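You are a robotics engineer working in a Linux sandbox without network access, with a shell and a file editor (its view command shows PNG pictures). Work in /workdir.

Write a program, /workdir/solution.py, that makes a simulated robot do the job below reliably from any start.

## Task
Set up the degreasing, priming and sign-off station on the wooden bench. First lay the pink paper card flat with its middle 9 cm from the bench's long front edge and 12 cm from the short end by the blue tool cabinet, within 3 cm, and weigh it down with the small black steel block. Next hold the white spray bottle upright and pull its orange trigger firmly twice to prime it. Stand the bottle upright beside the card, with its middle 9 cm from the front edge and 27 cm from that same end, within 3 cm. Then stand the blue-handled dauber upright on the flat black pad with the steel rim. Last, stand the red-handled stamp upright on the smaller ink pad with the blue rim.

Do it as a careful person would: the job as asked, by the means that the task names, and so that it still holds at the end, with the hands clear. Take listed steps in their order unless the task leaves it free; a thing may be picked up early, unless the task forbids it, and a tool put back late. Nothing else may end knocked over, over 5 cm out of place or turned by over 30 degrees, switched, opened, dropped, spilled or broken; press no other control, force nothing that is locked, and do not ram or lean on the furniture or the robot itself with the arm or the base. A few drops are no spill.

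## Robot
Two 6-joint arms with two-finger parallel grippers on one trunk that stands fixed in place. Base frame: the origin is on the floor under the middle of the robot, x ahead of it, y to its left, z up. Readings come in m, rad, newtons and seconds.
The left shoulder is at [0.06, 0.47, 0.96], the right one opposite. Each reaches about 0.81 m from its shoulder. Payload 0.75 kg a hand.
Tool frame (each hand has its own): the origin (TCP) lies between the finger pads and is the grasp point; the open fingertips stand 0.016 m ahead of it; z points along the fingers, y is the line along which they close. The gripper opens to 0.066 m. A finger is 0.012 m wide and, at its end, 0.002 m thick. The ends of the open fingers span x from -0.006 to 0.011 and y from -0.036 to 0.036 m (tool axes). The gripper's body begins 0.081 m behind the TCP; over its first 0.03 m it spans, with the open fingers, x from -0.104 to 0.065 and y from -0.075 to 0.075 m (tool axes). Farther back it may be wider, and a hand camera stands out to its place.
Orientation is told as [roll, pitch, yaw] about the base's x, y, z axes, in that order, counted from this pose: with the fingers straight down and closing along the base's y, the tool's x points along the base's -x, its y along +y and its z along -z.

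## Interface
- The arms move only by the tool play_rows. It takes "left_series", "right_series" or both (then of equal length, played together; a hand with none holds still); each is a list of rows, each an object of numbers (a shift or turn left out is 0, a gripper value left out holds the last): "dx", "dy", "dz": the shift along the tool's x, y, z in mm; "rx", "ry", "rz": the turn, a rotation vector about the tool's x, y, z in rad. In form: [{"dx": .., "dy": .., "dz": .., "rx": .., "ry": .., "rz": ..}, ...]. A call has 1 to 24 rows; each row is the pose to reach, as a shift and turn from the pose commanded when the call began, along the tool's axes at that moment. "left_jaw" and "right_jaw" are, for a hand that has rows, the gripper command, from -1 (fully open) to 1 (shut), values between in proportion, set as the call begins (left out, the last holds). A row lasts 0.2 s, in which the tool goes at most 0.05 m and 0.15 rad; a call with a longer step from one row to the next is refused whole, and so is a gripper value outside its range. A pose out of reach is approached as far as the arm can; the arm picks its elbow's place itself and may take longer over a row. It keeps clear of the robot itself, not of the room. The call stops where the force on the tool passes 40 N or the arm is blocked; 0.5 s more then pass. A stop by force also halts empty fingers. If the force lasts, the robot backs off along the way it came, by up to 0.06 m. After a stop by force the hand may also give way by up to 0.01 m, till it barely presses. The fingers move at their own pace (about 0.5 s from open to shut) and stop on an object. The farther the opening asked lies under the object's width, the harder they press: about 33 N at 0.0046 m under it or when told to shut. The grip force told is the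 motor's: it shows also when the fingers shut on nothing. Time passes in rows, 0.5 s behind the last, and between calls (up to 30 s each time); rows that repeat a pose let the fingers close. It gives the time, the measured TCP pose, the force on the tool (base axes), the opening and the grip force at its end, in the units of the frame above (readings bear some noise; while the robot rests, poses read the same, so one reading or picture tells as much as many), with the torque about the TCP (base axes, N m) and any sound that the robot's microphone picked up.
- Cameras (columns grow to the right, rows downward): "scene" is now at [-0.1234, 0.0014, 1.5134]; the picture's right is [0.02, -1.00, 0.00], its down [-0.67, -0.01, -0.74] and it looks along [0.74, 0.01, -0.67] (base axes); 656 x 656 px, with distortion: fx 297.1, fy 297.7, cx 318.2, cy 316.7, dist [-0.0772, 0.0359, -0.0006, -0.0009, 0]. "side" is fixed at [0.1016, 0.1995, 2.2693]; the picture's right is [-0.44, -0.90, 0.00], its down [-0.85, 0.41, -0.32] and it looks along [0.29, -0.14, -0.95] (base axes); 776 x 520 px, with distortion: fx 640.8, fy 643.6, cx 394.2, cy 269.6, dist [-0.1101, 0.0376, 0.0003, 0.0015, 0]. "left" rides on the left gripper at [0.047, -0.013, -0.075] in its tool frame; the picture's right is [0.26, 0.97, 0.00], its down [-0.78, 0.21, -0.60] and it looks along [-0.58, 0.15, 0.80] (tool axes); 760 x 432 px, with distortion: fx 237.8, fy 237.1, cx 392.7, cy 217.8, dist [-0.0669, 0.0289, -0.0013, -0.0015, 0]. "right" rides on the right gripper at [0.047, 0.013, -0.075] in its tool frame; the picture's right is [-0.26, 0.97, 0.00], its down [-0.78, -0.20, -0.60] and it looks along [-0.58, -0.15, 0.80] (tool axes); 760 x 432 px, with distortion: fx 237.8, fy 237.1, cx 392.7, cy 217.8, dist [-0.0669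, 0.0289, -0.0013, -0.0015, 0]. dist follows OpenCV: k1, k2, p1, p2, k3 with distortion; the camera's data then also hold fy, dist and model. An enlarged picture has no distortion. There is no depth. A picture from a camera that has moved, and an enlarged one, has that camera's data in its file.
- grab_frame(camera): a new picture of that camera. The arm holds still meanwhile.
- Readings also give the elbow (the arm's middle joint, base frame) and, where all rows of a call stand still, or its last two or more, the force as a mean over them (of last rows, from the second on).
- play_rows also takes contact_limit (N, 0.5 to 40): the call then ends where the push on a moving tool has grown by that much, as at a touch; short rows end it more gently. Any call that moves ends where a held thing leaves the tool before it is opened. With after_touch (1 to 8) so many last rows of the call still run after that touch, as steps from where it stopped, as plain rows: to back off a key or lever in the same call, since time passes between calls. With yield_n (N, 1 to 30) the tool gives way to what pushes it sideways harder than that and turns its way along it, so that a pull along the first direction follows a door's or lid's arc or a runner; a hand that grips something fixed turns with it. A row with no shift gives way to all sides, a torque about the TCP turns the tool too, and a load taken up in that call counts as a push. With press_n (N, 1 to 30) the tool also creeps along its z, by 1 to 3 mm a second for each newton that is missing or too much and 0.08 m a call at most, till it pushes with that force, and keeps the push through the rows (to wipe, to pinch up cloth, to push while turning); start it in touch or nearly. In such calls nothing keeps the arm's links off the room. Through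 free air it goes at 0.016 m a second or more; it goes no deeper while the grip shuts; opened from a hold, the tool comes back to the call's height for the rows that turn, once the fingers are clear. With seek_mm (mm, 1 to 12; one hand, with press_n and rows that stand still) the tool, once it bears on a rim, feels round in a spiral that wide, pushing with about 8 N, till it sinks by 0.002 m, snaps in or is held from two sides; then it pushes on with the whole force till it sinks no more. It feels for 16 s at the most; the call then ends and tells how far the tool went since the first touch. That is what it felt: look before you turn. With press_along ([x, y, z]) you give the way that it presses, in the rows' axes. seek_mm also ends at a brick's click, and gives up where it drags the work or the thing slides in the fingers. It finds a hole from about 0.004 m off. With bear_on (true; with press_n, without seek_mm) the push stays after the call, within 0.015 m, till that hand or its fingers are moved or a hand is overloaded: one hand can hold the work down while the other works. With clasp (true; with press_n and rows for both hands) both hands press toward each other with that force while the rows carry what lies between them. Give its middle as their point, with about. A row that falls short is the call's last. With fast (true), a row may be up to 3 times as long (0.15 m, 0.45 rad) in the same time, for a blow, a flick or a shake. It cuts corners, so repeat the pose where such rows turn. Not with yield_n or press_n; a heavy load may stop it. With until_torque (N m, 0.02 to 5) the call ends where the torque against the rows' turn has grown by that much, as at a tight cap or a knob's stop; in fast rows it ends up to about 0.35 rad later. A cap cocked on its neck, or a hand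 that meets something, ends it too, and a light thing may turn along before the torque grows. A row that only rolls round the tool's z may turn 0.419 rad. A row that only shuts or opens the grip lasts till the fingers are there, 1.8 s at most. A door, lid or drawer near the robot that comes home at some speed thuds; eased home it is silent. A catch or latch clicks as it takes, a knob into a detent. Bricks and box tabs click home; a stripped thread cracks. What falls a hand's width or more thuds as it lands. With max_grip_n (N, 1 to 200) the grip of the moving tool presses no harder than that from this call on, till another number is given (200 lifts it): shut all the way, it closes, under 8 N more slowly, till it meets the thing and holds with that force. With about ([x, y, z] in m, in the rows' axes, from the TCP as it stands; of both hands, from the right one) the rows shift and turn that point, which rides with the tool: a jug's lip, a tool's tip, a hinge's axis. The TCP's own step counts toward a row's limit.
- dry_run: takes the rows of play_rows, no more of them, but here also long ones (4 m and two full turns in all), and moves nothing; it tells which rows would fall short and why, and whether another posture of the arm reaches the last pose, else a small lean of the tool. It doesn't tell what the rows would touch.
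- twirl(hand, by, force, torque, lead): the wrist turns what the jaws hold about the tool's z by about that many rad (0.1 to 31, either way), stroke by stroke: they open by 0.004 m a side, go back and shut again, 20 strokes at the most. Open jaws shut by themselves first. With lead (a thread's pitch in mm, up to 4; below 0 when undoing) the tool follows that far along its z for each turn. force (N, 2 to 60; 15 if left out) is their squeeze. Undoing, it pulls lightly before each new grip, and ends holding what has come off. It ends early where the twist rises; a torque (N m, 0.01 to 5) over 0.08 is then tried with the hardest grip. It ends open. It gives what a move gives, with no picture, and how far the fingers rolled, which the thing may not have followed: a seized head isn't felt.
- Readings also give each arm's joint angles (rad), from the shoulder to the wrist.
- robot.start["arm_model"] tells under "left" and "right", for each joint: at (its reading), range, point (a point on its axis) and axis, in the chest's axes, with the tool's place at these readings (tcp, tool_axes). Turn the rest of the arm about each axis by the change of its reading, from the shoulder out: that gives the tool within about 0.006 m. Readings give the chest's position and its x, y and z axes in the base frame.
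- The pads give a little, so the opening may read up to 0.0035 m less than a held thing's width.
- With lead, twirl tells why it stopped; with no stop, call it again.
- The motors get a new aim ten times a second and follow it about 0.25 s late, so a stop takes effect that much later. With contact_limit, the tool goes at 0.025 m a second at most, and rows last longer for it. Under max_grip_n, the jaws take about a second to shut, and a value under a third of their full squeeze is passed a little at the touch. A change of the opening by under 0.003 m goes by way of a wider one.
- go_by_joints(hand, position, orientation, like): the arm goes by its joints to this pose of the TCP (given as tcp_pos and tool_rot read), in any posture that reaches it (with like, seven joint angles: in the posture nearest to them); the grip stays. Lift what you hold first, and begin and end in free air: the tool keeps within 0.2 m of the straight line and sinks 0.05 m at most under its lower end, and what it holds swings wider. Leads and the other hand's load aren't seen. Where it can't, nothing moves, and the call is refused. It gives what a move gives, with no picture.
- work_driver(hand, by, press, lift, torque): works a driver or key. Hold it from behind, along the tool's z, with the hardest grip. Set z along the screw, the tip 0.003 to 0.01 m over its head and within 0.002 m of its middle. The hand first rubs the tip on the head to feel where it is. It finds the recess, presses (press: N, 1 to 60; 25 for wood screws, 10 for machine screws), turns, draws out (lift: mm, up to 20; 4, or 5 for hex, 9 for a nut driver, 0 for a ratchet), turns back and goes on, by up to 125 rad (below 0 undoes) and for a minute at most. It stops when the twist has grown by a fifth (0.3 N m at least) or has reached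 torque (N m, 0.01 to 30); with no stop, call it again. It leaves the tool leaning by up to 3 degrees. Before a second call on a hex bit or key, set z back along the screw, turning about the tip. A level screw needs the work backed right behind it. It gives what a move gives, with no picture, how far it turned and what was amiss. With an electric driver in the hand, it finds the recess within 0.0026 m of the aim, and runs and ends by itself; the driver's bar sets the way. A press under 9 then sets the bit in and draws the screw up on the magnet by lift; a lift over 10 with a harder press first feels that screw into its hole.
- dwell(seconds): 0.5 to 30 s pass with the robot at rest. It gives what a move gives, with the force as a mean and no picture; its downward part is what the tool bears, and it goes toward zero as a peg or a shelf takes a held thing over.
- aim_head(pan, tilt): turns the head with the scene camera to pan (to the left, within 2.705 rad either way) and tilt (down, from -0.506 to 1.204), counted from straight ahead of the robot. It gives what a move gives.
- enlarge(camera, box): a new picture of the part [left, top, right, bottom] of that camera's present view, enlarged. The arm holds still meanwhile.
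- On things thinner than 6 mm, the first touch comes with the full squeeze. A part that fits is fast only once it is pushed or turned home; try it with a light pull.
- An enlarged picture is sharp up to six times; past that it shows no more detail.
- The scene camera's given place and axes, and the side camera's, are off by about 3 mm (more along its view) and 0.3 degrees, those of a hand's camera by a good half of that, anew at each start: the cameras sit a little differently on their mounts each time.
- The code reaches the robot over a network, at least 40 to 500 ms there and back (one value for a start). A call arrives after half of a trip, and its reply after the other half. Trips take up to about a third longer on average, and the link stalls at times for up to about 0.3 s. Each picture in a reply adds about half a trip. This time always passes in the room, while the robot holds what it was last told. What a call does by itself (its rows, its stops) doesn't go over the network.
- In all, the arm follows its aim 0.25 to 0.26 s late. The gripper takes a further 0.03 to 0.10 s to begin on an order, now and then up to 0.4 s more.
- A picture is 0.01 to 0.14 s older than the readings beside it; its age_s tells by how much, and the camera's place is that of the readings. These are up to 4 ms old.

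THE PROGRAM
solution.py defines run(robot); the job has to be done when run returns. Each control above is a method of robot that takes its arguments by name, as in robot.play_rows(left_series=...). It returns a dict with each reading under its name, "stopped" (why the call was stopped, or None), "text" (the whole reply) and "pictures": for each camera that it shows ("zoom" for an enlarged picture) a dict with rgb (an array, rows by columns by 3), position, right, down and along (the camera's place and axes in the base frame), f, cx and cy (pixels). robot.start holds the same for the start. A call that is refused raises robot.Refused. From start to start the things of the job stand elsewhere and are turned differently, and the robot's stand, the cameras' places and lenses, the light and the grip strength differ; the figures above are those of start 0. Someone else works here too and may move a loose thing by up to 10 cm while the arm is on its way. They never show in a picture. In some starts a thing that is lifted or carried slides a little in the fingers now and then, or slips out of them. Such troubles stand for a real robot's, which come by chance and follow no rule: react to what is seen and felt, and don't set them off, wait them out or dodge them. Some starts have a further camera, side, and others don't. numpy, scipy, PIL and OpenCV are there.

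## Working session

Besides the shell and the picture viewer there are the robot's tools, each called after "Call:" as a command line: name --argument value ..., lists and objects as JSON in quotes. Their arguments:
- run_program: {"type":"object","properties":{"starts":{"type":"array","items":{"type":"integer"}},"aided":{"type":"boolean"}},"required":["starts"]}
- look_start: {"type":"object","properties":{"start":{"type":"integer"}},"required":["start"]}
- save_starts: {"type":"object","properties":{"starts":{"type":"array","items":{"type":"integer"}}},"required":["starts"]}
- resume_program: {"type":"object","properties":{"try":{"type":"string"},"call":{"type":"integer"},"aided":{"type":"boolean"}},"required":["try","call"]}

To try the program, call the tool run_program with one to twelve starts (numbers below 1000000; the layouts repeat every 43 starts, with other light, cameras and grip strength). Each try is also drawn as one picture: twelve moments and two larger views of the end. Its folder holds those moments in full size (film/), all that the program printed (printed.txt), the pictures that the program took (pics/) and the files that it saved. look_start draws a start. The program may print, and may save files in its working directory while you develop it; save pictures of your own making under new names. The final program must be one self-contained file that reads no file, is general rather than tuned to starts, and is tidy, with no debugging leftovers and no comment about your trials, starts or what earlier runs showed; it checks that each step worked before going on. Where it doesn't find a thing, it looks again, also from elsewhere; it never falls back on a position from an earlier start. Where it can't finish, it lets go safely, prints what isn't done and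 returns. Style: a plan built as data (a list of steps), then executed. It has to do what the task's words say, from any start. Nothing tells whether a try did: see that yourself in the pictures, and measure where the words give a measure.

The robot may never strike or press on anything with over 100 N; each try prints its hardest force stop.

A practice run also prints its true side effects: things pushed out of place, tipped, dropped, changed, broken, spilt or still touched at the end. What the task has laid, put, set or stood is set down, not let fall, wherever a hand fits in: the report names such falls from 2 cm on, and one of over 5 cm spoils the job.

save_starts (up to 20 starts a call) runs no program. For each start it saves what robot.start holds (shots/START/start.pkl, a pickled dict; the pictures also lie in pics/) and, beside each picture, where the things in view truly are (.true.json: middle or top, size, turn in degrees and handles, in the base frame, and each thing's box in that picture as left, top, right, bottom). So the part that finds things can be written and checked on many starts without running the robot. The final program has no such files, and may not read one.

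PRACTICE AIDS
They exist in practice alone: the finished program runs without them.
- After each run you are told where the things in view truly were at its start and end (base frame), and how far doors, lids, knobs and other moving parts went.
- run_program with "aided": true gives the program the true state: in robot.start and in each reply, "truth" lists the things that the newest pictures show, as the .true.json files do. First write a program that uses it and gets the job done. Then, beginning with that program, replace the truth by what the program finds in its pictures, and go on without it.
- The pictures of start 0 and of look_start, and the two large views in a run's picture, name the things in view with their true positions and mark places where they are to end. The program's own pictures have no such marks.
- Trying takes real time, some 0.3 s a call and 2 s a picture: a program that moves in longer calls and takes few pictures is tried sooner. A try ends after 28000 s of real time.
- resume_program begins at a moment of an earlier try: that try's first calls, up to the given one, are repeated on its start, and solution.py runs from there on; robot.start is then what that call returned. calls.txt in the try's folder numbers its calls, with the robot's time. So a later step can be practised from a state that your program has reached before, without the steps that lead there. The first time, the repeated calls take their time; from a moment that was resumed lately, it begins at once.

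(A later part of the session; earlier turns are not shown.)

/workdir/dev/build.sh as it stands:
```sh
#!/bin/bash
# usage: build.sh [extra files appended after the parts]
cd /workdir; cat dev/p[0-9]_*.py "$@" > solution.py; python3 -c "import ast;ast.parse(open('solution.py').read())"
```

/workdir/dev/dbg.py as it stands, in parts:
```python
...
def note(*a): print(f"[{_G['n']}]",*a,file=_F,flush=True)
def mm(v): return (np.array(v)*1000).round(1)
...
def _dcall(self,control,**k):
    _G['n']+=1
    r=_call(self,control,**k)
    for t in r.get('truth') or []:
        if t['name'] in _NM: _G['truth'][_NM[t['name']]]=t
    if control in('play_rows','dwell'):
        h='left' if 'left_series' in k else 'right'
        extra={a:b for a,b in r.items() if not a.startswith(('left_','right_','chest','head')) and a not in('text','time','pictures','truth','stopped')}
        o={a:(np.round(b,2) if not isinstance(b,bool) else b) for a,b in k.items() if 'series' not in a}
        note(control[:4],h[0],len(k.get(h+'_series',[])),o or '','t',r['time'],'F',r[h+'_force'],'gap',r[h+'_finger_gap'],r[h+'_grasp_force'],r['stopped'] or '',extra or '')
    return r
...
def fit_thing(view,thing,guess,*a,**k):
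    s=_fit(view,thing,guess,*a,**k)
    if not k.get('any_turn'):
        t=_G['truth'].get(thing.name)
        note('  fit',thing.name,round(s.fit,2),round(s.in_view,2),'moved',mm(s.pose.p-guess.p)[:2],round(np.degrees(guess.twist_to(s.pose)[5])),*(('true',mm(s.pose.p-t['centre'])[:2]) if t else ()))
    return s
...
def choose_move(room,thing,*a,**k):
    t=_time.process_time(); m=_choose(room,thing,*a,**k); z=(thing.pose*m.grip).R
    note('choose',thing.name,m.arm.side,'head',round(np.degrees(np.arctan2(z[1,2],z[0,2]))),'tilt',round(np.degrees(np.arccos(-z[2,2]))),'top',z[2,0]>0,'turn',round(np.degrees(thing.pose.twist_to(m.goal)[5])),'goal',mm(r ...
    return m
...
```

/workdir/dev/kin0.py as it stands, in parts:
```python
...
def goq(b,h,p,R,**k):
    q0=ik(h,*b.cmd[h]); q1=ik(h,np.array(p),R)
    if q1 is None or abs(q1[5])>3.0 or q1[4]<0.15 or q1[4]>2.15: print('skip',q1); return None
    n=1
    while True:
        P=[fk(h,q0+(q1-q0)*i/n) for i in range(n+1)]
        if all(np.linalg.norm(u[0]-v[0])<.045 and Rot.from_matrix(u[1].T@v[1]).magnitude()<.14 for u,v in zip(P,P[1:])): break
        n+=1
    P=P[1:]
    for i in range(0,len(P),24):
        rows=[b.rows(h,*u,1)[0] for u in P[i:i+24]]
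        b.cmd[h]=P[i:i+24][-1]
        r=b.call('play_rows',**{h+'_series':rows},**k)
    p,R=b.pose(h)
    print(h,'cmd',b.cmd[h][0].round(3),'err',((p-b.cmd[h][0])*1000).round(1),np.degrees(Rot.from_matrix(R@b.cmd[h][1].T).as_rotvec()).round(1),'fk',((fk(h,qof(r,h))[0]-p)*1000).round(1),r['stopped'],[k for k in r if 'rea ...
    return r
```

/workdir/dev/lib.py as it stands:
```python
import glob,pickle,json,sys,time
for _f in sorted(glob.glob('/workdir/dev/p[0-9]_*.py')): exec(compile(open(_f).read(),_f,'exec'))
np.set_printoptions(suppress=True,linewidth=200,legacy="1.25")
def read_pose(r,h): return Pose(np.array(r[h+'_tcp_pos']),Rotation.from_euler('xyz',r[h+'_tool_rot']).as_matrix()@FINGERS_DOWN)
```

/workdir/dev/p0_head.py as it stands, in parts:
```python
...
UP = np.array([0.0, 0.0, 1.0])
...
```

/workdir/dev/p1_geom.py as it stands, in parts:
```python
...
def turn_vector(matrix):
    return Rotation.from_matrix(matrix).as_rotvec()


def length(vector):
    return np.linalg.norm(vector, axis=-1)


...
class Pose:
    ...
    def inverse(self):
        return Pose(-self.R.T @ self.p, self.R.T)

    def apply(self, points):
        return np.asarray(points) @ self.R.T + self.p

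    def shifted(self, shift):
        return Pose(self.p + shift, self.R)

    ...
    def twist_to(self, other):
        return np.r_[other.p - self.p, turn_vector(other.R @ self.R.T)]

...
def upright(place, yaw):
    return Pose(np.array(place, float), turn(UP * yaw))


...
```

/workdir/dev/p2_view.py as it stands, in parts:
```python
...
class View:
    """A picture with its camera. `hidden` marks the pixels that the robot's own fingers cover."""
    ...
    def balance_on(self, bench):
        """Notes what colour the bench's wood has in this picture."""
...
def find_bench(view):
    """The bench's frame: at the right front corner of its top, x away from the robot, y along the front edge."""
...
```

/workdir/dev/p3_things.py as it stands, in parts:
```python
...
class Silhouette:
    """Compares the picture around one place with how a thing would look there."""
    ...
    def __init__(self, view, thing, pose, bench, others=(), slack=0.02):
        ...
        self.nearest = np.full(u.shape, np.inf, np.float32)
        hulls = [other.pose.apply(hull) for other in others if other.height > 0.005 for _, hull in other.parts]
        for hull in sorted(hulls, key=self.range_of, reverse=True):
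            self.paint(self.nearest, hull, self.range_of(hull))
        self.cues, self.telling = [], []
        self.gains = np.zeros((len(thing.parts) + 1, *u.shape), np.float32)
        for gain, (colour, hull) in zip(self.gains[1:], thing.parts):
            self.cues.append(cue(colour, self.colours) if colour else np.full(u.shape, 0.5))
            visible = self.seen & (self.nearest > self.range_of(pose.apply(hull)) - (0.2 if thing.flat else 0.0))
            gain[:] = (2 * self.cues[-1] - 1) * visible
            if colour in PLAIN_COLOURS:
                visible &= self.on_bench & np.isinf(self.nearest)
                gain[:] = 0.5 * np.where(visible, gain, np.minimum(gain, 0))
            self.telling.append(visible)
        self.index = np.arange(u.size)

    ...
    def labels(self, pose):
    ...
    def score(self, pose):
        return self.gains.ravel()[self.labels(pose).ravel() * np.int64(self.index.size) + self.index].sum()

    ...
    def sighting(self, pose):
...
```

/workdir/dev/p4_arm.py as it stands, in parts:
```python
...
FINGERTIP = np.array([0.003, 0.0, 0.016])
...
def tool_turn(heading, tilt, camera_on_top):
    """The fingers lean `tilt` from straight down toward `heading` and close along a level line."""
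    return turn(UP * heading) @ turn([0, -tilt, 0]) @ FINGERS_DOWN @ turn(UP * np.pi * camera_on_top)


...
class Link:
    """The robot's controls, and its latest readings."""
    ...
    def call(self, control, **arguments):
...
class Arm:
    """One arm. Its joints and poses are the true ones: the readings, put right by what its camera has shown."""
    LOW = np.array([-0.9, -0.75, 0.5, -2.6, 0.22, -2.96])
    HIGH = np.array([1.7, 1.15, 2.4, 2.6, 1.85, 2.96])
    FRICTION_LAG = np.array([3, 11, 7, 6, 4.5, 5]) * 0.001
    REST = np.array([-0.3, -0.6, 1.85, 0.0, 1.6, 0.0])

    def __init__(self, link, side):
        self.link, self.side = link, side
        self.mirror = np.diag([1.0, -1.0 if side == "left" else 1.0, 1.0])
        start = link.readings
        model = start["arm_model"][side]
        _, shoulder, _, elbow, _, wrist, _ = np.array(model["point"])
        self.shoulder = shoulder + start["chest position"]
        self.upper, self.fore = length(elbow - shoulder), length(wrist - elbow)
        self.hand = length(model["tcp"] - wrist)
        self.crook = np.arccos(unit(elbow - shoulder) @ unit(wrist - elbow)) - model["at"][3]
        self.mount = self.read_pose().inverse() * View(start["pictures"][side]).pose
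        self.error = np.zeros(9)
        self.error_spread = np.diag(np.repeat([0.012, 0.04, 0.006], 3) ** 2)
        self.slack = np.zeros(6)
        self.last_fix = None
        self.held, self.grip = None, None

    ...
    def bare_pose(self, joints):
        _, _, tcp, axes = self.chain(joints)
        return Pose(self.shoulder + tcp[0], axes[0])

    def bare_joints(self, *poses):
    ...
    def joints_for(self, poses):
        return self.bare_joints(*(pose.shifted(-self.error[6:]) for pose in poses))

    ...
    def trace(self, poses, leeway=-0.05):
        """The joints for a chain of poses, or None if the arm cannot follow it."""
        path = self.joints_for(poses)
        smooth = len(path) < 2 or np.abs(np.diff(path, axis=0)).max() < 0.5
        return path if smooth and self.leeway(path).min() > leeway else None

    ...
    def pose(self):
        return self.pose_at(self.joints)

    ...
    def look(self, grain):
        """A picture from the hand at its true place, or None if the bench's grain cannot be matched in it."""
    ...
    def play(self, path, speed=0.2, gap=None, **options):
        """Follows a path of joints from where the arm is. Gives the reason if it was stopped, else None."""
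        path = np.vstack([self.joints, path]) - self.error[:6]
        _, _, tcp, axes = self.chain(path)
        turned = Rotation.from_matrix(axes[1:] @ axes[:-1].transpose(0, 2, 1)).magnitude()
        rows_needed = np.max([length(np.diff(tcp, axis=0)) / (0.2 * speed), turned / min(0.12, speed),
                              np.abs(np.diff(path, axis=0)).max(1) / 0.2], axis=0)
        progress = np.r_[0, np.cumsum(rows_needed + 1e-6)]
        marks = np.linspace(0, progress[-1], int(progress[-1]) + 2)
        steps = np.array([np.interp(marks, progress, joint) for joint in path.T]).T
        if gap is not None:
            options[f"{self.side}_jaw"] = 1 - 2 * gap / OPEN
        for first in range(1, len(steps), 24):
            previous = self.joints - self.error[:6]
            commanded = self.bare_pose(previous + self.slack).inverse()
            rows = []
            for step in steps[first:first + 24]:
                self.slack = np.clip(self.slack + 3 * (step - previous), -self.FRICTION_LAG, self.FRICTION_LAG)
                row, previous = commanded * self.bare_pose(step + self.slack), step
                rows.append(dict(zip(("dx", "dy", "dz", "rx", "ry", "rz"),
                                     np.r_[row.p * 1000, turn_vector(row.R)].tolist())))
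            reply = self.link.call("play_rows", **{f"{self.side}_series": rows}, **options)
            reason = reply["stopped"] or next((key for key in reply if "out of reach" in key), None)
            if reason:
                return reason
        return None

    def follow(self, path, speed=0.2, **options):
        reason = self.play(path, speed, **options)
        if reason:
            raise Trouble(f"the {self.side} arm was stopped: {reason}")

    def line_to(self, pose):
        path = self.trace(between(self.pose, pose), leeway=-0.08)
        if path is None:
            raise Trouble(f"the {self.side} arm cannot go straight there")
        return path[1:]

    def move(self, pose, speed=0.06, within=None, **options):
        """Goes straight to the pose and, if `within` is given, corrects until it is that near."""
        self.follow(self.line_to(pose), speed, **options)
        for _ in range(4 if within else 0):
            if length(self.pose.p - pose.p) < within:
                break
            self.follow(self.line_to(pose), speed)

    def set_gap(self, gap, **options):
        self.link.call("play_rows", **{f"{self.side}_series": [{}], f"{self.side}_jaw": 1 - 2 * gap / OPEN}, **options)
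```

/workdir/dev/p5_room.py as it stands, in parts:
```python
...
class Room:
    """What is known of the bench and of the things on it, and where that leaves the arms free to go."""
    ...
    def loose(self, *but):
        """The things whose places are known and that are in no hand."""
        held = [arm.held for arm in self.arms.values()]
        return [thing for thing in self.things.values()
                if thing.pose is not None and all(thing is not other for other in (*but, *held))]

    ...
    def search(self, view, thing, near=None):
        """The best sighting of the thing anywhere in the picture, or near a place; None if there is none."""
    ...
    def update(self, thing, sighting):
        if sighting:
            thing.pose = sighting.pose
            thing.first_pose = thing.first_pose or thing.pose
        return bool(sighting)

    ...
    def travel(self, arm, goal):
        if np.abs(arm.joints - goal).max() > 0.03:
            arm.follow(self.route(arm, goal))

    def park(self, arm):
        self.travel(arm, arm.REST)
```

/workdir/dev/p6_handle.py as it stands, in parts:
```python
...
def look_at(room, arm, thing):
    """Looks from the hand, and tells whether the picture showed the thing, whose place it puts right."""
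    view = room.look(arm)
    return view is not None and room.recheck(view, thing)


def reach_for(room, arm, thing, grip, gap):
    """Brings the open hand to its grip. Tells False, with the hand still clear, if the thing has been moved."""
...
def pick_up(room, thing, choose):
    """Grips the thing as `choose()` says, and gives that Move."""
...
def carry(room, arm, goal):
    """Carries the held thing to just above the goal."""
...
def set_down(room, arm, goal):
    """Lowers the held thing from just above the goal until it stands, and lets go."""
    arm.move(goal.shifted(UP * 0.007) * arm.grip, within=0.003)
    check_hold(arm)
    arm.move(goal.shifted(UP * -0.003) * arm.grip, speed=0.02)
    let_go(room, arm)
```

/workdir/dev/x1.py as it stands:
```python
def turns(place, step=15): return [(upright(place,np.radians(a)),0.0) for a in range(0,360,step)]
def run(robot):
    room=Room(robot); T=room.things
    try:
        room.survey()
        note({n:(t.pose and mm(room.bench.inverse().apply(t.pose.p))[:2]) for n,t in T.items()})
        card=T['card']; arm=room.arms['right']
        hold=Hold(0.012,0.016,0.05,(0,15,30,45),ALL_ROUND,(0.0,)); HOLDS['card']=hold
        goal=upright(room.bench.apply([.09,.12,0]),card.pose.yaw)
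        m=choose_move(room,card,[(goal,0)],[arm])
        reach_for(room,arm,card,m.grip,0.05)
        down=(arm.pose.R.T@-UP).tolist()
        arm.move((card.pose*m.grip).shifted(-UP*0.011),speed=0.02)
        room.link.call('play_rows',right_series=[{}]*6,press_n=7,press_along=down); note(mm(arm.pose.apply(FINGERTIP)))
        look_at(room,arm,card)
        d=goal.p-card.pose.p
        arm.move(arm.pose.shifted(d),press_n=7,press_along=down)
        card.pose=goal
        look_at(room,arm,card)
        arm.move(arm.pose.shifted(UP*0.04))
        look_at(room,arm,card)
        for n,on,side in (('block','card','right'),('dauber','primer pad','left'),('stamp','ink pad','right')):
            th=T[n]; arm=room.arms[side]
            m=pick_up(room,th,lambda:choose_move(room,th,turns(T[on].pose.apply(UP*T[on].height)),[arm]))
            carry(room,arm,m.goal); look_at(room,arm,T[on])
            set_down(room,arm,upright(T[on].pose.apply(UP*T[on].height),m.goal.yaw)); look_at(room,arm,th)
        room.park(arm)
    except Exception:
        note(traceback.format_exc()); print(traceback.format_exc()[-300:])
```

```bash
cd /workdir; cat dev/lag2.py; python3 dev/lag2.py | tail -45; cat runs/007_start0/calls.txt | cut -c1-260 | sed -n 8,14p
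```

```text
exec(open('dev/base0.py').read()); exec(open('dev/kin0.py').read())
np.set_printoptions(suppress=True,linewidth=200)
def jac(h,q):
    p,R=fk(h,q); J=[]
    for i in range(6):
        d=np.zeros(6); d[i]=1e-5; p2,R2=fk(h,q+d); J.append(np.r_[p2-p,Rot.from_matrix(R2@R.T).as_rotvec()]/1e-5)
    return np.array(J).T
from scipy.optimize import least_squares
for s in (1,2,3):
  st,log=pickle.load(open(f'runs/006_start{s}/log.pkl','rb'))
  for h in('right',):
    D=[]
    for n,k,r,c in log:
        if n=='play_rows' and h+'_series' in k:
            q=ik(h,np.array(r[h+'_tcp_pos']),rot_of(r[h+'_tool_rot']))
            D.append((c[h],q,jac(h,q).T@np.r_[r[h+'_force'],r[h+'_moment']]))
    def dq(x):
        R=Rot.from_rotvec(x[:3]).as_matrix()
        return np.array([ik(h,R@(c[0]-[.3,-.2,1.1])+[.3,-.2,1.1]+x[3:6],R@c[1])-q for c,q,t in D])
    tau=np.array([t for c,q,t in D])
    o=least_squares(lambda x:(dq(x)-tau*x[6:]).ravel(),np.zeros(12))
    print('T',(o.x[:6]*1000).round(1),'1/kp',(o.x[6:]*1000).round(1),'res',(o.fun.reshape(-1,6).std(0)*1000).round(1))
    if s==1: print(np.c_[dq(o.x)*1000,tau].round(2))
T [ 9.7  5.9 -1.1  0.1 -0.6  1.7] 1/kp [-2.2 -3.8 -2.2 -9.9 -0.9 78.2] res [ 2.9 13.3  4.7  6.3  6.6  5.2]
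[[  6.38  13.93 -18.62  -6.46   6.68   7.39  -0.12   0.53   3.75  -0.17   1.97   0.08]
 [  0.26  12.44   3.72   2.88  -3.05  -3.41   0.19  -2.07  -2.47   0.2   -0.3    0.03]
 [ -5.01  12.17  -7.96   1.51  -6.61  -2.34   0.12   1.08   4.19  -0.1    2.53  -0.05]
 [  3.04 -20.1    8.29   6.04 -10.5   -4.99  -0.64   0.44  -3.95   0.08  -1.93  -0.1 ]
 [  2.95 -14.48 -10.67  -5.78   7.76   9.73  -0.26   2.89   3.07  -0.2    0.59   0.07]
 [ -3.87 -11.42 -16.6    1.5   11.32   2.71  -0.32   2.64   2.78  -0.1    0.25   0.04]
 [  3.39  17.54 -14.85  -0.92  -3.53   2.3   -0.1    0.6    3.96  -0.01   2.44   0.02]
 [ -4.22   8.93  -9.33   9.99  -5.77  -8.92   1.05   0.11   4.17  -0.49   2.63  -0.08]
 [ -0.54   8.95   6.9   11.19  -4.04  -9.17  -0.58  -2.51  -2.95   0.31  -0.76  -0.02]
 [  1.94 -21.45   6.02  -4.2    4.4    2.14  -0.86   0.37  -4.14   0.14  -2.84   0.06]
 [  0.71 -15.24   1.87  -0.67   3.67  -1.35  -0.13  -0.35  -4.41  -0.03  -2.61   0.01]
 [  1.17   6.24  -1.37 -15.37  -8.43  13.69  -1.36  -0.38   3.68   0.62   1.88   0.11]
 [ -0.89 -16.42   1.98  -2.55   6.57  10.25   0.61   0.34  -3.55   0.18  -2.51  -0.04]]
T [ 6.6  6.6 -0.3 -0.3 -0.4  1.5] 1/kp [ -3.3   0.9  -1.7  -8.8  -1.  -20.9] res [ 3.6 13.4  5.2  6.8  6.   6.2]
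T [ 4.9  1.7 -0.8 -0.2 -0.5  1.5] 1/kp [ -2.   -3.3  -2.5 -11.6  -1.3 -37.8] res [ 3.3 13.1  5.   5.   6.7  7.4]
8 19.5 s play_rows
9 20.5 s play_rows
10 24.1 s play_rows
11 24.2 s grab_frame
12 26.1 s play_rows
13 27.1 s play_rows
14 27.2 s grab_frame
```

```bash
cd /workdir; cat > dev/x2.py <<'E'

def run(robot):
    link=Link(robot); arm=Arm(link,'right'); cmd=arm.read_pose(); L=[]
    def go(T,step):
        nonlocal cmd
        q0=arm.bare_joints(cmd)[0]; q1=arm.bare_joints(T)[0]
        n=int(max(length(T.p-cmd.p)*1.2/step,length(cmd.twist_to(T)[3:])/0.12))+1
        rows=[]
        for i in range(n):
            r=cmd.inverse()*arm.bare_pose(q0+(q1-q0)*(i+1)/n); rows.append(dict(zip(("dx","dy","dz","rx","ry","rz"),np.r_[r.p*1000,turn_vector(r.R)].tolist())))
        r=link.call('play_rows',right_series=rows); cmd=T
        L.append((q1,q1-q0,arm.joints,r['right_force'],r['right_moment'],step))
    rng=np.random.default_rng(0)
    for base,R in ((np.array([.45,-.3,1.06]),tool_turn(0.4,0.3,False)),(np.array([.56,-.3,1.06]),tool_turn(0.3,0.7,False))):
        go(Pose(base+[0,0,.06],R),0.04)
        p=base+[0,0,.06]
        for d,st in [((0,0,-30),12),((0,0,-30),12),((0,0,-5),4),((0,0,-5),4),((0,0,5),4),((0,0,5),4),((0,0,5),4),((0,0,5),4),((0,0,20),12),((0,0,-5),4),((0,0,-5),4),((0,0,-5),4),((0,0,-5),4),((5,0,0),4),((5,0,0),4),((20,0,0),12),((-5,0,0),4),((-5,0,0),4),((-20,0,0),12),((0,5,0),4),((0,20,0),12),((0,-5,0),4),((0,-20,0),12)]:
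            p=p+np.array(d)/1000; go(Pose(p,R),st/1000)
    pickle.dump(L,open('L.pkl','wb'))
E
bash dev/build.sh dev/dbg.py dev/x2.py
```

```text
(no output)
```

Call:
run_program --starts '[8]' --aided true

```text
start 8: the program ran to its end; ended at 72 s after 48 calls; force stops 0; side effects: none; picture: runs/008_start8/film.png
truly, at the start (base frame, m): index card middle [0.567, -0.18, 0.901], turned -180.0 degrees; fitting bench top top [0.83, 0.75, 0.9], turned -90.0 degrees; setting block middle [0.53, -0.42, 0.912], turned -180.0 degrees; spray bottle middle [0.522, -0.082, 1.035], turned 90.0 degrees; spray bottle trigger middle [0.522, -0.118, 1.125], turned to -0.0 degrees (shut 0.0, open 20.0); primer dauber middle [0.544, 0.274, 0.942], turned 59.0 degrees; primer pad middle [0.572, 0.152, 0.909], turned -117.0 degrees; rubber stamp middle [0.565, -0.301, 0.939], turned 125.0 degrees; ink pad middle [0.733, -0.234, 0.907], turned -83.0 degrees; plastic cup middle [0.6, 0.46, 0.95], turned -180.0 degrees; kitchen scale tare button middle [0.564, 0.625, 0.919], slid to -0.0 (shut 0.0, open 0.002); kitchen scale middle [0.65, 0.68, 0.909], turned -90.0 degrees; adhesive nozzle middle [0.74, 0.405, 0.93], turned -180.0 degrees; adhesive nozzle middle [0.77, 0.485, 0.93], turned -180.0 degrees
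truly, at the end (base frame, m): index card middle [0.567, -0.18, 0.901], turned -180.0 degrees; fitting bench top top [0.83, 0.75, 0.9], turned -90.0 degrees; setting block middle [0.53, -0.42, 0.912], turned -180.0 degrees; spray bottle middle [0.522, -0.082, 1.035], turned 90.0 degrees; spray bottle trigger middle [0.522, -0.118, 1.125], turned to -0.0 degrees (shut 0.0, open 20.0); primer dauber middle [0.544, 0.274, 0.942], turned 59.0 degrees; primer pad middle [0.572, 0.152, 0.909], turned -117.0 degrees; rubber stamp middle [0.565, -0.301, 0.939], turned 125.0 degrees; ink pad middle [0.733, -0.234, 0.907], turned -83.0 degrees; warming oven heat dial middle [0.794, -0.34, 0.972], turned to -0.0 degrees (shut 0.0, open 270.0); plastic cup middle [0.6, 0.46, 0.95], turned -180.0 degrees; warming oven door middle [0.811, -0.234, 1.215], turned to 0.0 degrees (shut 0.0, open 110.0); kitchen scale tare button middle [0.564, 0.625, 0.919], slid to -0.0 (shut 0.0, open 0.002); kitchen scale middle [0.65, 0.68, 0.909], turned -90.0 degrees; adhesive nozzle middle [0.74, 0.405, 0.93], turned -180.0 degrees; adhesive nozzle middle [0.77, 0.485, 0.93], turned -180.0 degrees
truly, parts that move: spray bottle trigger turns from 0 (shut) to 20 (open) degrees: -0 at the start, -0 to -0 on the way, -0 at the end; kitchen scale tare button slides from 0 (shut) to 2 (open) mm: -0 at the start, -0 to -0 on the way, -0 at the end; warming oven heat dial turns from 0 (shut) to 270 (open) degrees: -0 at the start, -0 to -0 on the way, -0 at the end; warming oven door turns from 0 (shut) to 110 (open) degrees: 0 at the start, 0 to 0 on the way, 0 at the end
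```

```bash
cd /workdir; python3 - <<'E'
import pickle,numpy as np,glob
np.set_printoptions(suppress=True,linewidth=200)
L=pickle.load(open(glob.glob('runs/008*/L.pkl')[0],'rb'))
prev=None
for q,d,a,F,M,st in L:
    i=[0,1,2,4]
    print('step',(d[i]*1000).round(0).astype(int),'act-cmd',((a-q)[i]*1000).round(0).astype(int),np.round(F).astype(int))
E
```

```text
step [-454  -56  177 -429] act-cmd [ 0 23 -6  5] [14  7  8]
step [   0  -13  117 -104] act-cmd [-3 21 -4  5] [15  8  7]
step [   0   -2  103 -101] act-cmd [-4 21 -7  7] [15  7  6]
step [  0   1  16 -17] act-cmd [-4 19 -6  5] [13  7  5]
step [  0   1  16 -16] act-cmd [-4 18 -7  6] [13  6  5]
step [  0  -1 -16  16] act-cmd [-4 18  8 -1] [ 0  1 -8]
step [  0  -1 -16  17] act-cmd [-4 18 14 -5] [ 1  0 -8]
step [  0   0 -16  17] act-cmd [-5 18 12 -4] [ 0  0 -8]
step [  0   0 -17  17] act-cmd [-6 18  8 -2] [-1  1 -8]
step [  0   3 -70  67] act-cmd [-4 16  8 -3] [-3  0 -8]
step [  0  -1  18 -17] act-cmd [-6 16 -7  4] [12  5  7]
step [  0  -1  18 -17] act-cmd [-6 16 -3  2] [13  6  7]
step [  0  -1  17 -17] act-cmd [-6 15 -1  1] [14  5  6]
step [  0   0  17 -17] act-cmd [-5 14  0  0] [14  6  5]
step [ -5  15 -19   4] act-cmd [-2  0 13 -3] [-8 -2 -8]
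step [ -5  16 -19   4] act-cmd [ -2 -11  12  -6] [-13  -4  -7]
step [-20  63 -81  18] act-cmd [ -2 -11  12  -3] [-15  -4  -8]
step [  5 -16  21  -5] act-cmd [-7  5  0 -1] [9 3 7]
step [  5 -16  21  -5] act-cmd [-9 21 -4  2] [15  4  6]
step [ 21 -62  78 -16] act-cmd [-9 23 -6  4] [16  6  6]
step [12  7 -8  2] act-cmd [-8 15  4  2] [ 2 -2 -4]
step [ 48  29 -36   8] act-cmd [ -9 -11  14  -7] [-12  -7  -8]
step [-12  -8  10  -2] act-cmd [ 0 -2  2 -5] [1 2 1]
step [-49 -29  35  -7] act-cmd [-1 22 -3  2] [15  9  6]
step [ -76  116 -188 -327] act-cmd [-1 -9 10 11] [-14  -4  -6]
step [   0   -3  104 -101] act-cmd [-3 -3 -9 12] [3 0 6]
step [  0   7  91 -98] act-cmd [ -3  -5 -11  12] [2 1 7]
step [  0   2  14 -16] act-cmd [-2 -7 -9 12] [2 2 6]
step [  0   2  14 -16] act-cmd [-3 -8 -7 11] [2 1 7]
step [  0  -2 -14  16] act-cmd [-3 -5  4  4] [-15  -5  -6]
step [  0  -2 -14  16] act-cmd [-3 -3  8  3] [-12  -3  -6]
step [  0  -2 -14  16] act-cmd [-3  0  7  2] [-12  -5  -6]
step [  0  -2 -15  16] act-cmd [-4  2  8  2] [-11  -3  -6]
step [  0  -4 -62  66] act-cmd [-3  6  9  1] [-9 -2 -8]
step [  0   1  16 -16] act-cmd [ -3   6 -10  11] [6 3 5]
step [  0   1  16 -16] act-cmd [-3  5 -9 12] [8 3 6]
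step [  0   1  15 -16] act-cmd [-4  3 -9 10] [6 2 6]
step [  0   1  15 -16] act-cmd [-4  2 -9 10] [5 2 6]
step [ -4  16 -21   5] act-cmd [-1 -5  5  5] [-15  -4  -5]
step [ -4  16 -22   6] act-cmd [-2 -8  9  2] [-15  -4  -6]
step [-15  66 -92  26] act-cmd [-3 -7  6  5] [-16  -4  -7]
step [  4 -17  24  -7] act-cmd [-7 10 -9  9] [10  3  6]
step [  4 -16  23  -7] act-cmd [ -8  26 -10  10] [16  4  4]
step [ 16 -64  88 -23] act-cmd [ -9  29 -12  13] [18  5  4]
step [12  6 -8  2] act-cmd [-8 22 -3 10] [ 9  2 -1]
step [ 46  25 -33  12] act-cmd [-9 -3  4  5] [-12  -6  -6]
step [-11  -6   9  -3] act-cmd [-2  3 -6  9] [3 3 3]
step [-46 -24  32 -11] act-cmd [  0  27 -10  12] [17  7  4]
```

```bash
cd /workdir; python3 - <<'E'
s=open('dev/p4_arm.py').read()
s=s.replace("FRICTION_LAG = np.array([3, 11, 7, 6, 4.5, 5]) * 0.001","FRICTION_LAG = np.array([3, 14, 8, 5, 4, 4.5]) * 0.001")
s=s.replace("        self.slack = np.zeros(6)\n","        self.command, self.slack = self.joints, np.zeros(6)\n")
old=s[s.index("        for first in range(1, len(steps), 24):"):s.index("    def follow(")]
new='''        for first in range(1, len(steps), 24):
            previous = self.joints - self.error[:6]
            sag, origin = self.command - self.slack - previous, self.bare_pose(self.command).inverse()
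            rows = []
            for step in steps[first:first + 24]:
                self.slack = np.clip(self.slack + 6 * (step - previous), -self.FRICTION_LAG, self.FRICTION_LAG)
                self.command, previous = step + sag + self.slack, step
                row = origin * self.bare_pose(self.command)
                rows.append(dict(zip(("dx", "dy", "dz", "rx", "ry", "rz"),
                                     np.r_[row.p * 1000, turn_vector(row.R)].tolist())))
            reply = self.link.call("play_rows", **{f"{self.side}_series": rows}, **options)
            reason = reply["stopped"] or next((key for key in reply if "out of reach" in key), None)
            if reason:
                self.command = self.joints - self.error[:6] + sag + self.slack
                return reason
        return None

'''
s=s.replace(old,new)
open('dev/p4_arm.py','w').write(s)
s=open('dev/dbg.py').read()
s=s.replace("not a.startswith(('left_','right_','chest','head'))","not a.startswith(('left','right','chest','head'))")
open('dev/dbg.py','w').write(s)
E
cat >> dev/lib.py <<'E'

def load_pic(path):
    j=json.load(open(path+'.json')); j['rgb']=cv2.imread(path+'.png')[...,::-1].copy(); return View(j)
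class _R: pass
def fake_room(s):
    r=_R(); r.start=pickle.load(open(f'/workdir/shots/{s%43}/start.pkl','rb')); return Room(r)
def overlay(v,th,pose,bench,size=220,others=()):
    s=Silhouette(v,th,pose,bench,others,slack=0.015)
    im=np.clip(s.colours[...,::-1]*300,0,255).astype(np.uint8).copy(); L=s.labels(pose)
    e=(L!=np.roll(L,1,0))|(L!=np.roll(L,1,1)); im[e]=(0,255,0); im[~s.seen]//=2; im=im[::-1,::-1]
    k=size/max(im.shape); im=cv2.resize(im,None,fx=k,fy=k); o=np.zeros((size,size,3),np.uint8); o[:im.shape[0],:im.shape[1]]=im[:size,:size]
    return o
E
cat runs/007_start0/pics/005_zoom.json | head -c 600; cat > dev/t4.py <<'E'
exec(open('/workdir/dev/lib.py').read())
Z=[load_pic(f'runs/007_start0/pics/00{i}_zoom') for i in (4,5,6,7,8)]
room=fake_room(0); room.bench=find_bench(Z[0]); [z.balance_on(room.bench) for z in Z]
for th in room.things.values(): room.update(th,room.search(Z[1],th))
th=room.things['primer pad']; o=room.loose(th)
true=upright([.513+.005,.131+.006,.9],np.radians(-98))
for p in (th.pose,true):
    s=Silhouette(Z[1],th,true,room.bench,o,slack=.04); print(s.score(p),s.sighting(p))
cv2.imwrite('m.png',np.hstack([overlay(Z[1],th,th.pose,room.bench,400),overlay(Z[1],th,true,room.bench,400),cv2.resize(Z[1].rgb[...,::-1],(400,400))]))
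E
python3 dev/t4.py
```

```text
{"position": [-0.1234, 0.0014, 1.5134], "right": [0.0163, -0.9999, 0.0], "down": [-0.6687, -0.0109, -0.7434], "along": [0.7433, 0.0121, -0.6688], "f": 566.1, "cx": 383.0, "cy": 304.7, "age_s": 0.026}262.73798 Sighting(pose=Pose(p=array([0.51738958, 0.1666878 , 0.9       ]), R=array([[ 0.99969739,  0.02459935,  0.        ],
       [-0.02459935,  0.99969739,  0.        ],
       [ 0.        ,  0.        ,  1.        ]])), fit=0.5788545050934356, in_view=0.9840353914214272)
-73.73811 Sighting(pose=Pose(p=array([0.518, 0.137, 0.9  ]), R=array([[-0.1391731 ,  0.99026807,  0.        ],
       [-0.99026807, -0.1391731 ,  0.        ],
       [ 0.        ,  0.        ,  1.        ]])), fit=0.7689421660073773, in_view=0.6677771608365722)
```

View /workdir/m.png

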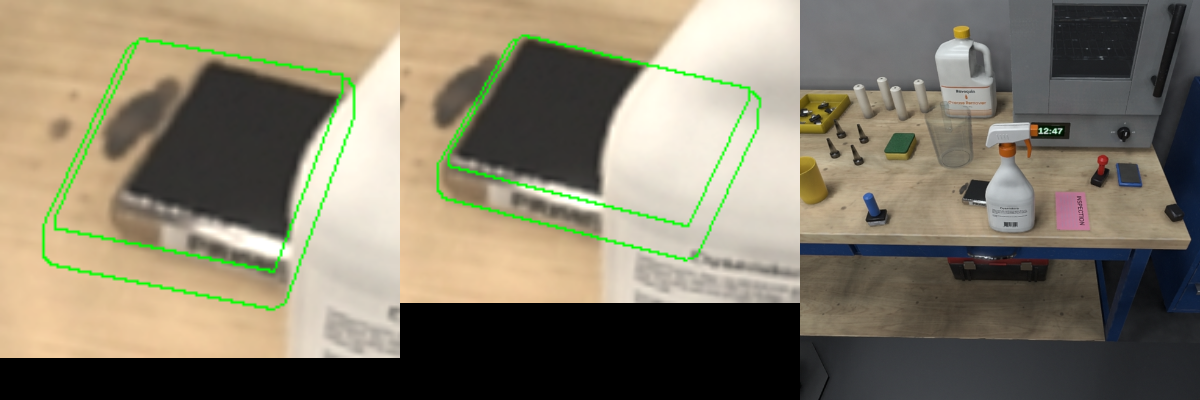

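```bash
cd /workdir; sed -i 's/self.range_of(pose.apply(hull)) - (0.2 if thing.flat else 0.0)/self.range_of(pose.apply(hull)) + (0.2 if thing.flat else 0.0)/' dev/p3_things.py; python3 dev/t4.py | grep -o "fit=.*\|p=array([^)]*)"
python3 - <<'E'
s=open('/workdir/dev/x1.py').read()
s=s.replace('''        m=choose_move(room,card,[(goal,0)],[arm])
        reach_for(room,arm,card,m.grip,0.05)
''','''        while True:
            m=choose_move(room,card,[(goal,0)],[arm])
            if reach_for(room,arm,card,m.grip,0.05): break
''')
open('/workdir/dev/x1.py','w').write(s)
E
bash dev/build.sh dev/dbg.py dev/x1.py
```

```text
p=array([0.52268958, 0.1355878 , 0.9       ])
fit=0.7807789324571184, in_view=0.5275707898658718)
p=array([0.518, 0.137, 0.9  ])
fit=0.7689421660073773, in_view=0.5435868961687951)
```

Call:
run_program --starts '[1]' --aided true

```text
start 1: the program ran to its end; ended at 8 s after 7 calls; force stops 0; side effects: none; picture: runs/009_start1/film.png
truly, at the start (base frame, m): index card middle [0.453, -0.12, 0.901], turned 180.0 degrees; fitting bench top top [0.73, 0.8, 0.9], turned -90.0 degrees; setting block middle [0.468, -0.384, 0.912], turned 99.0 degrees; spray bottle middle [0.42, 0.026, 1.035], turned 90.0 degrees; spray bottle trigger middle [0.42, -0.01, 1.125], turned to -0.0 degrees (shut 0.0, open 20.0); primer dauber middle [0.415, 0.284, 0.942], turned -39.0 degrees; primer pad middle [0.425, 0.164, 0.909], turned 166.0 degrees; rubber stamp middle [0.541, -0.332, 0.939], turned -132.0 degrees; ink pad middle [0.641, -0.298, 0.907], turned 49.0 degrees; plastic cup middle [0.5, 0.51, 0.95], turned 180.0 degrees; kitchen scale tare button middle [0.464, 0.675, 0.919], slid to -0.0 (shut 0.0, open 0.002);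 adhesive nozzle middle [0.64, 0.455, 0.93], turned 180.0 degrees; adhesive nozzle middle [0.67, 0.535, 0.93], turned 180.0 degrees; kitchen scale middle [0.55, 0.73, 0.909], turned -90.0 degrees; sponge middle [0.7, 0.35, 0.916]; adhesive nozzle middle [0.745, 0.48, 0.93], turned 180.0 degrees
truly, at the end (base frame, m): index card middle [0.453, -0.12, 0.901], turned 180.0 degrees; fitting bench top top [0.73, 0.8, 0.9], turned -90.0 degrees; setting block middle [0.468, -0.384, 0.912], turned 99.0 degrees; spray bottle middle [0.42, 0.026, 1.035], turned 90.0 degrees; spray bottle trigger middle [0.42, -0.01, 1.125], turned to -0.0 degrees (shut 0.0, open 20.0); primer dauber middle [0.415, 0.284, 0.942], turned -39.0 degrees; primer pad middle [0.425, 0.164, 0.909], turned 166.0 degrees; rubber stamp middle [0.541, -0.332, 0.939], turned -132.0 degrees; ink pad middle [0.641, -0.298, 0.907], turned 49.0 degrees; plastic cup middle [0.5, 0.51, 0.95], turned 180.0 degrees; kitchen scale tare button middle [0.464, 0.675, 0.919], slid to -0.0 (shut 0.0, open 0.002); kitchen scale middle [0.55, 0.73, 0.909], turned -90.0 degrees; adhesive nozzle middle [0.64, 0.455, 0.93], turned 180.0 degrees
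truly, parts that move: spray bottle trigger turns from 0 (shut) to 20 (open) degrees: -0 at the start, -0 to -0 on the way, -0 at the end; kitchen scale tare button slides from 0 (shut) to 2 (open) mm: -0 at the start, -0 to -0 on the way, -0 at the end; warming oven door turns from 0 (shut) to 110 (open) degrees: 0 at the start, 0 to 0 on the way, 0 at the end; warming oven heat dial turns from 0 (shut) to 270 (open) degrees: -0 at the start, -0 to -0 on the way, -0 at the end
=_time.process_time(); m=_choose(room,thing,*a,**k); z=(thing.pose*m.grip).R
                              ~~~~~~~^^^^^^^^^^^^^^^^^^^
  File "solution.py", line 1113, in choose_move
    raise Trouble(f"no way was found to move the {thing.name}")
<run_path>.Trouble: no way was found to move the card
```

```bash
cd /workdir; cut -c1-170 runs/009_start1/trace.txt | grep -v "^  *File\|^    \|^ *[~^]" | sed 's/  */ /g' | tail -n +12 | head -120
```

```text
[7] fit primer pad 0.96 0.82 moved [ 0.4 -0.2] 2 true [ 2.4 -1.5]
[7] {'card': array([ 69.9, 278. ]), 'bottle': array([ 34., 428.]), 'stamp': array([158. , 64.7]), 'dauber': array([ 33.9, 686.1]), 'ink pad': array([258. , 98.8]), 'pri
[7] TROUBLE no way was found to move the card
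[7] Traceback (most recent call last):
<run_path>.Trouble: no way was found to move the card
```

```bash
cd /workdir; python3 - <<'E'
s=open('/workdir/dev/x1.py').read()
s=s.replace('''        for n,on,side in (('block','card','right'),('dauber','primer pad','left'),('stamp','ink pad','right')):
''','''        for n,on,side in (('block','card','right'),('bottle',0,0),('dauber','primer pad','left'),('stamp','ink pad','right')):
            if n=='bottle':
                th=T[n]; arm=room.arms['left']; R=room.arms['right']
                m=pick_up(room,th,lambda:choose_move(room,th,turns(room.bench.apply([.09,.27,0])),[arm]))
                arm.move(arm.pose.shifted(UP*0.015),within=0.003); room.look(arm)
                b=arm.pose*arm.grip.inverse()
                push=Pose(np.array([.0455,0,.212]),tool_turn(np.pi,np.radians(85),True))*Pose(-FINGERTIP)
                R.set_gap(0.004)
                room.travel(R,R.joints_for([b*push*Pose(np.array([0,0,-.04]))])[0])
                v=room.look(R); s=fit_thing(v,th,b,room.bench,room.loose())
                R.move(b*push*Pose(np.array([0,0,-.008])),within=0.002)
                v=room.look(R); s=fit_thing(v,th,b,room.bench,room.loose())
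                for d in (0,5,10,15,20,25,30,-8):
                    R.move(b*push*Pose(np.array([0,0,d/1000])),speed=0.03); note('   left',mm(b.inverse().apply((arm.pose*arm.grip.inverse()).apply(UP*.2))),arm.force)
                    if d in(15,30): room.look(R)
                R.play(R.line_to(b*push*Pose(np.array([0,0,.03]))),speed=0.08); room.look(R)
                R.move(b*push*Pose(np.array([0,0,-.04]))); room.park(R)
                carry(room,arm,m.goal); room.look(arm); set_down(room,arm,m.goal); look_at(room,arm,th)
                continue
''')
open('/workdir/dev/x1.py','w').write(s)
E
bash dev/build.sh dev/dbg.py dev/x1.py
cat > dev/tr.sh <<'E'
#!/bin/bash
# usage: tr.sh run from to
cut -c1-190 /workdir/runs/$1*/trace.txt | grep -v "^  *File\|^    \|^ *[~^]" | sed 's/  */ /g; s/\[ /[/g; s/ \]/]/g' | awk -F'[][]' -v a=${2:-8} -v b=${3:-9999} '!($2 ~ /^[0-9]+$/) || ($2>=a && $2<=b)'
E
```

```text
(no output)
```

Call:
run_program --starts '[7]' --aided true

```text
start 7: the program ran to its end; ended at 57 s after 38 calls; force stops 0; side effects: none; picture: runs/010_start7/film.png
truly, at the start (base frame, m): index card middle [0.44, -0.139, 0.901], turned 180.0 degrees; fitting bench top top [0.73, 0.85, 0.9], turned -90.0 degrees; setting block middle [0.465, -0.337, 0.912], turned -4.0 degrees; spray bottle middle [0.485, 0.002, 1.035], turned 90.0 degrees; spray bottle trigger middle [0.485, -0.034, 1.125], turned to -0.0 degrees (shut 0.0, open 20.0); primer dauber middle [0.511, 0.341, 0.942], turned -62.0 degrees; primer pad middle [0.49, 0.165, 0.909], turned -59.0 degrees; rubber stamp middle [0.618, -0.246, 0.939], turned -27.0 degrees; ink pad middle [0.636, -0.077, 0.907], turned -23.0 degrees; warming oven door middle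 [0.711, -0.134, 1.215], turned to 0.0 degrees (shut 0.0, open 110.0); warming oven heat dial middle [0.694, -0.24, 0.972], turned to -0.0 degrees (shut 0.0, open 270.0)
truly, at the end (base frame, m): index card middle [0.447, -0.155, 0.901], turned -180.0 degrees; fitting bench top top [0.73, 0.85, 0.9], turned -90.0 degrees; setting block middle [0.448, -0.156, 0.915], turned 0.0 degrees; spray bottle middle [0.485, 0.002, 1.035], turned 90.0 degrees; spray bottle trigger middle [0.485, -0.034, 1.125], turned to -0.0 degrees (shut 0.0, open 20.0); primer dauber middle [0.511, 0.341, 0.942], turned -62.0 degrees; primer pad middle [0.49, 0.165, 0.909], turned -59.0 degrees; rubber stamp middle [0.618, -0.246, 0.939], turned -27.0 degrees; ink pad middle [0.636, -0.077, 0.907], turned -23.0 degrees; warming oven heat dial middle [0.694, -0.24, 0.972], turned to -0.0 degrees (shut 0.0, open 270.0); plastic cup middle [0.5, 0.56, 0.95], turned 180.0 degrees; kitchen scale tare button middle [0.464, 0.725, 0.919], slid to -0.0 (shut 0.0, open 0.002); right fitting bench drawer middle [0.597, 0.111, 0.777], slid to 0.0 (shut 0.0, open 0.465); warming oven door middle [0.711, -0.134, 1.215], turned to 0.0 degrees (shut 0.0, open 110.0); adhesive nozzle middle [0.64, 0.505, 0.93], turned 180.0 degrees; kitchen scale middle [0.55, 0.78, 0.909], turned -90.0 degrees
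truly, parts that move: spray bottle trigger turns from 0 (shut) to 20 (open) degrees: -0 at the start, -0 to -0 on the way, -0 at the end; warming oven door turns from 0 (shut) to 110 (open) degrees: 0 at the start, 0 to 0 on the way, 0 at the end; warming oven heat dial turns from 0 (shut) to 270 (open) degrees: -0 at the start, -0 to -0 on the way, -0 at the end; kitchen scale tare button slides from 0 (shut) to 2 (open) mm: -0 at the start, -0 to -0 on the way, -0 at the end; right fitting bench drawer slides from 0 (shut) to 465 (open) mm: 0 at the start, 0 to 0 on the way, 0 at the end
time.process_time(); m=_choose(room,thing,*a,**k); z=(thing.pose*m.grip).R
                              ~~~~~~~^^^^^^^^^^^^^^^^^^^
  File "solution.py", line 1113, in choose_move
    raise Trouble(f"no way was found to move the {thing.name}")
<run_path>.Trouble: no way was found to move the bottle
```

```bash
cd /workdir; bash dev/tr.sh 010 8 50
```

```text
[8] play l 1 t 17.4 F [-6.4, -0.6, -10.6] gap 0.0661 0.1 
[8] at [275.8 536.6 241.9] miss [3.6 1.1 -2.7] [-0.3 1.1 0.3] dq [2. 22. -7. -3. 5. 7.]
[9] play r 1 {'right_jaw': -0.52} t 18.5 F [3.8, -4.2, 5.2] gap 0.0497 0.0 
[10] play r 24 t 23.9 F [-9.4, -10.7, -1.9] gap 0.0497 0.1 
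[11] play r 5 t 25.7 F [-0.3, -0.2, 4.5] gap 0.0497 0.2 
[11] at [386.7 -135.7 66.4] miss [1.1 1.7 2.8] [0.2 -0.4 0.3] dq [0. -1. -5. -5. -2. -2.]
[12] look right fix [-3.3 12.3 7.8] [-0.7 -2.9 2.8] err [12. -2. -4. -62. -12. 0. -6. 4. -1.] 0.6
[12] fit card 0.97 0.83 moved [-1.5 -0.3] 1 true [-0.1 1.2]
[13] play r 4 t 28.0 F [0.1, 2.9, 5.5] gap 0.0497 0.1 
[13] at [404.4 -137. 42.5] miss [-0.9 1.3 0.1] [0.4 0.3 -0.1] dq [1. -0. -2. 8. -2. 1.]
[14] look right fix [-0.1 1. -0.5] [-0.3 -0.1 0.2] err [14. -1. -4. -65. -9. -2. -6. 5. -2.] 0.4
[14] fit card 0.95 0.9 moved [0. 0.] -1 true [-0.1 1.2]
[15] play r 3 t 29.8 F [-9.7, -11.5, 1.7] gap 0.0497 0.0 
[15] at [427.3 -138.6 22.] miss [0.7 -0.9 0.9] [-0.3 -0.2 0.1] dq [-1. -1. 0. -5. 3. -2.]
[16] play r 3 t 31.1 F [0.2, 0.4, 10.6] gap 0.0497 0.3 
[16] at [428.4 -137.1 15.7] miss [1.9 0.7 5.5] [0.3 -0.6 -0.] dq [-1. -7. -5. -5. 4. -0.]
[17] play r 6 {'press_n': 7, 'press_along': array([-0.71, -0.01, 0.7])} t 32.9 F [0.1, 1.7, 10.9] gap 0.0497 0.2 
[17] [442.2 -136.9 906.5]
[18] look right fix [-0.1 0.3 0.3] [0. -0. -0.] err [15. -2. -4. -64. -8. -2. -6. 5. -2.] 0.4
[18] fit card 0.92 0.82 moved [0.9 0.9] 0 true [-0.2 2.1]
[19] play r 8 {'press_n': 7, 'press_along': array([-0.71, -0.01, 0.7])} t 35.8 F [3.4, 15.6, 12.8] gap 0.0485 0.0 
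[19] at [458.9 -208.7 14.4] miss [-3.9 17.5 -1.4] [1.5 -1.2 2.5] dq [28. 11. 4. -71. -32. 77.]
[20] look right fix [0.5 0.4 0.1] [-0. 0. -0.1] err [17. -1. -5. -63. -6. -2. -5. 5. -2.] 0.4
[20] fit card 0.76 0.36 moved [-27.3 78.3] 1 true [0.7 2.9]
[21] play r 4 t 37.9 F [-1.1, 0.7, -8.5] gap 0.05 0.0 
[21] at [457.8 -223.7 28.5] miss [-1.5 -15.4 -26.] [-1.4 3.2 -2.4] dq [-24. 34. 23. 25. 3. 2.]
[22] look right fix [0.4 -0.5 -0.8] [-0.1 0.1 -0.1] err [17. 0. -4. -63. -4. -1. -4. 5. -1.] 0.6
[22] fit card 0.97 0.23 moved [-1. -0.3] -1 true [-0.4 2.6]
[22] choose block right head -6 tilt 30 top True turn 6 goal [62.7 198.3 1.] 0.2
[23] play r 1 {'right_jaw': -0.88} t 40.0 F [-1.4, -1.1, -8.2] gap 0.0618 0.0 
[24] play r 4 t 41.7 F [12.4, 6.2, -1.2] gap 0.0618 0.1 
[24] at [424.4 -324.5 69.1] miss [-3.8 7.2 -1.5] [1.3 0.2 2.2] dq [4. -9. 14. 41. -26. -47.]
[25] look right fix [0.9 1.2 1.1] [0. -0. 0.2] err [20. 2. -5. -63. -5. -2. -3. 5. -0.] 0.6
[25] fit block 0.95 0.75 moved [1.4 -0.9] 2 true [-0. 0.8]
[26] play r 3 t 43.7 F [-8.1, -2.4, 1.7] gap 0.0618 0.0 
[26] at [443.4 -337.7 42.1] miss [-1.1 -2.8 -2.5] [-0.2 0.6 -0.3] dq [-5. 3. 2. 4. 6. -4.]
[27] look right fix [-0.5 -0.8 0.] [-0. 0.1 -0.1] err [18. 2. -5. -63. -4. -2. -4. 5. -0.] 0.5
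[27] fit block 0.96 0.8 moved [-0.5 0.] 0 true [-0.5 0.8]
[28] play r 3 t 45.7 F [-12.4, -4.7, 0.6] gap 0.0618 0.0 
[28] at [462.6 -335. 21.7] miss [3.7 0.8 3.] [0.1 -0.7 -0.3] dq [0. 2. -10. -12. -2. 14.]
[29] play r 1 t 46.5 F [5.7, 3.7, 1.7] gap 0.0618 0.0 
[29] at [459.1 -336.3 17.9] miss [0.2 -0.5 -0.8] [0. -0. -0.1] dq [-2. 2. 1. -1. -2. 3.]
[30] play r 1 {'right_jaw': 1.0} t 47.6 F [2.8, 2.6, 1.3] gap 0.0295 22.6 
[31] play r 2 t 48.6 F [0.9, -1.2, -12.1] gap 0.0295 22.2 
[31] at [455.7 -335.1 33.4] miss [-2.3 0.7 -4.2] [-0.2 0.8 0.1] dq [3. 6. 3. 4. 4. -2.]
[32] play r 8 t 51.0 F [-10.4, -13.9, -5.6] gap 0.0295 22.3 
[32] at [441.9 -150. 44.3] miss [0.8 -1.9 6.7] [-0. -0.6 -0.3] dq [-0. -12. -3. -7. 11. 3.]
[33] look right fix [-0.2 -0. 0.2] [0.1 0. -0.] err [19. 1. -5. -61. -4. -1. -4. 5. -0.] 0.6
[33] fit card 0.62 0.69 moved [-0.7 -1.2] 0 true [-0. 1.7]
[34] play r 2 t 52.8 F [3.2, 2.3, 4.9] gap 0.0295 21.9 
[34] at [441.9 -147.4 25.1] miss [1.4 1.8 0.5] [0.3 -0.2 -0.1] dq [0. 4. -6. -2. -3. 4.]
[35] play r 3 t 54.1 F [1.8, 1.5, 8.4] gap 0.0295 22.1 
[35] at [441.6 -148.2 19.] miss [1.2 1.1 4.5] [0.2 -0.4 -0.] dq [1. -5. -6. -3. 4. 1.]
[36] play r 1 {'right_jaw': -0.88} t 55.1 F [-0.3, 0.1, 6.2] gap 0.0613 0.1 
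[37] play r 5 t 56.7 F [3.6, 2.3, -6.5] gap 0.0614 0.2 
[37] at [408.6 -149.7 64.4] miss [-2.1 -2.2 -6.4] [-0.3 1. -0.1] dq [-4. 4. 10. 13. -1. -6.]
[38] look right fix [0.4 -0.9 -1.8] [-0.1 0.1 -0.1] err [18. 2. -3. -62. -4. 0. -3. 5. -1.] 0.4
[38] fit block 0.84 1.0 moved [-0.1 -7.1] 0 true [0.1 0.7]
[38] TROUBLE no way was found to move the bottle
[38] Traceback (most recent call last):
<run_path>.Trouble: no way was found to move the bottle
```

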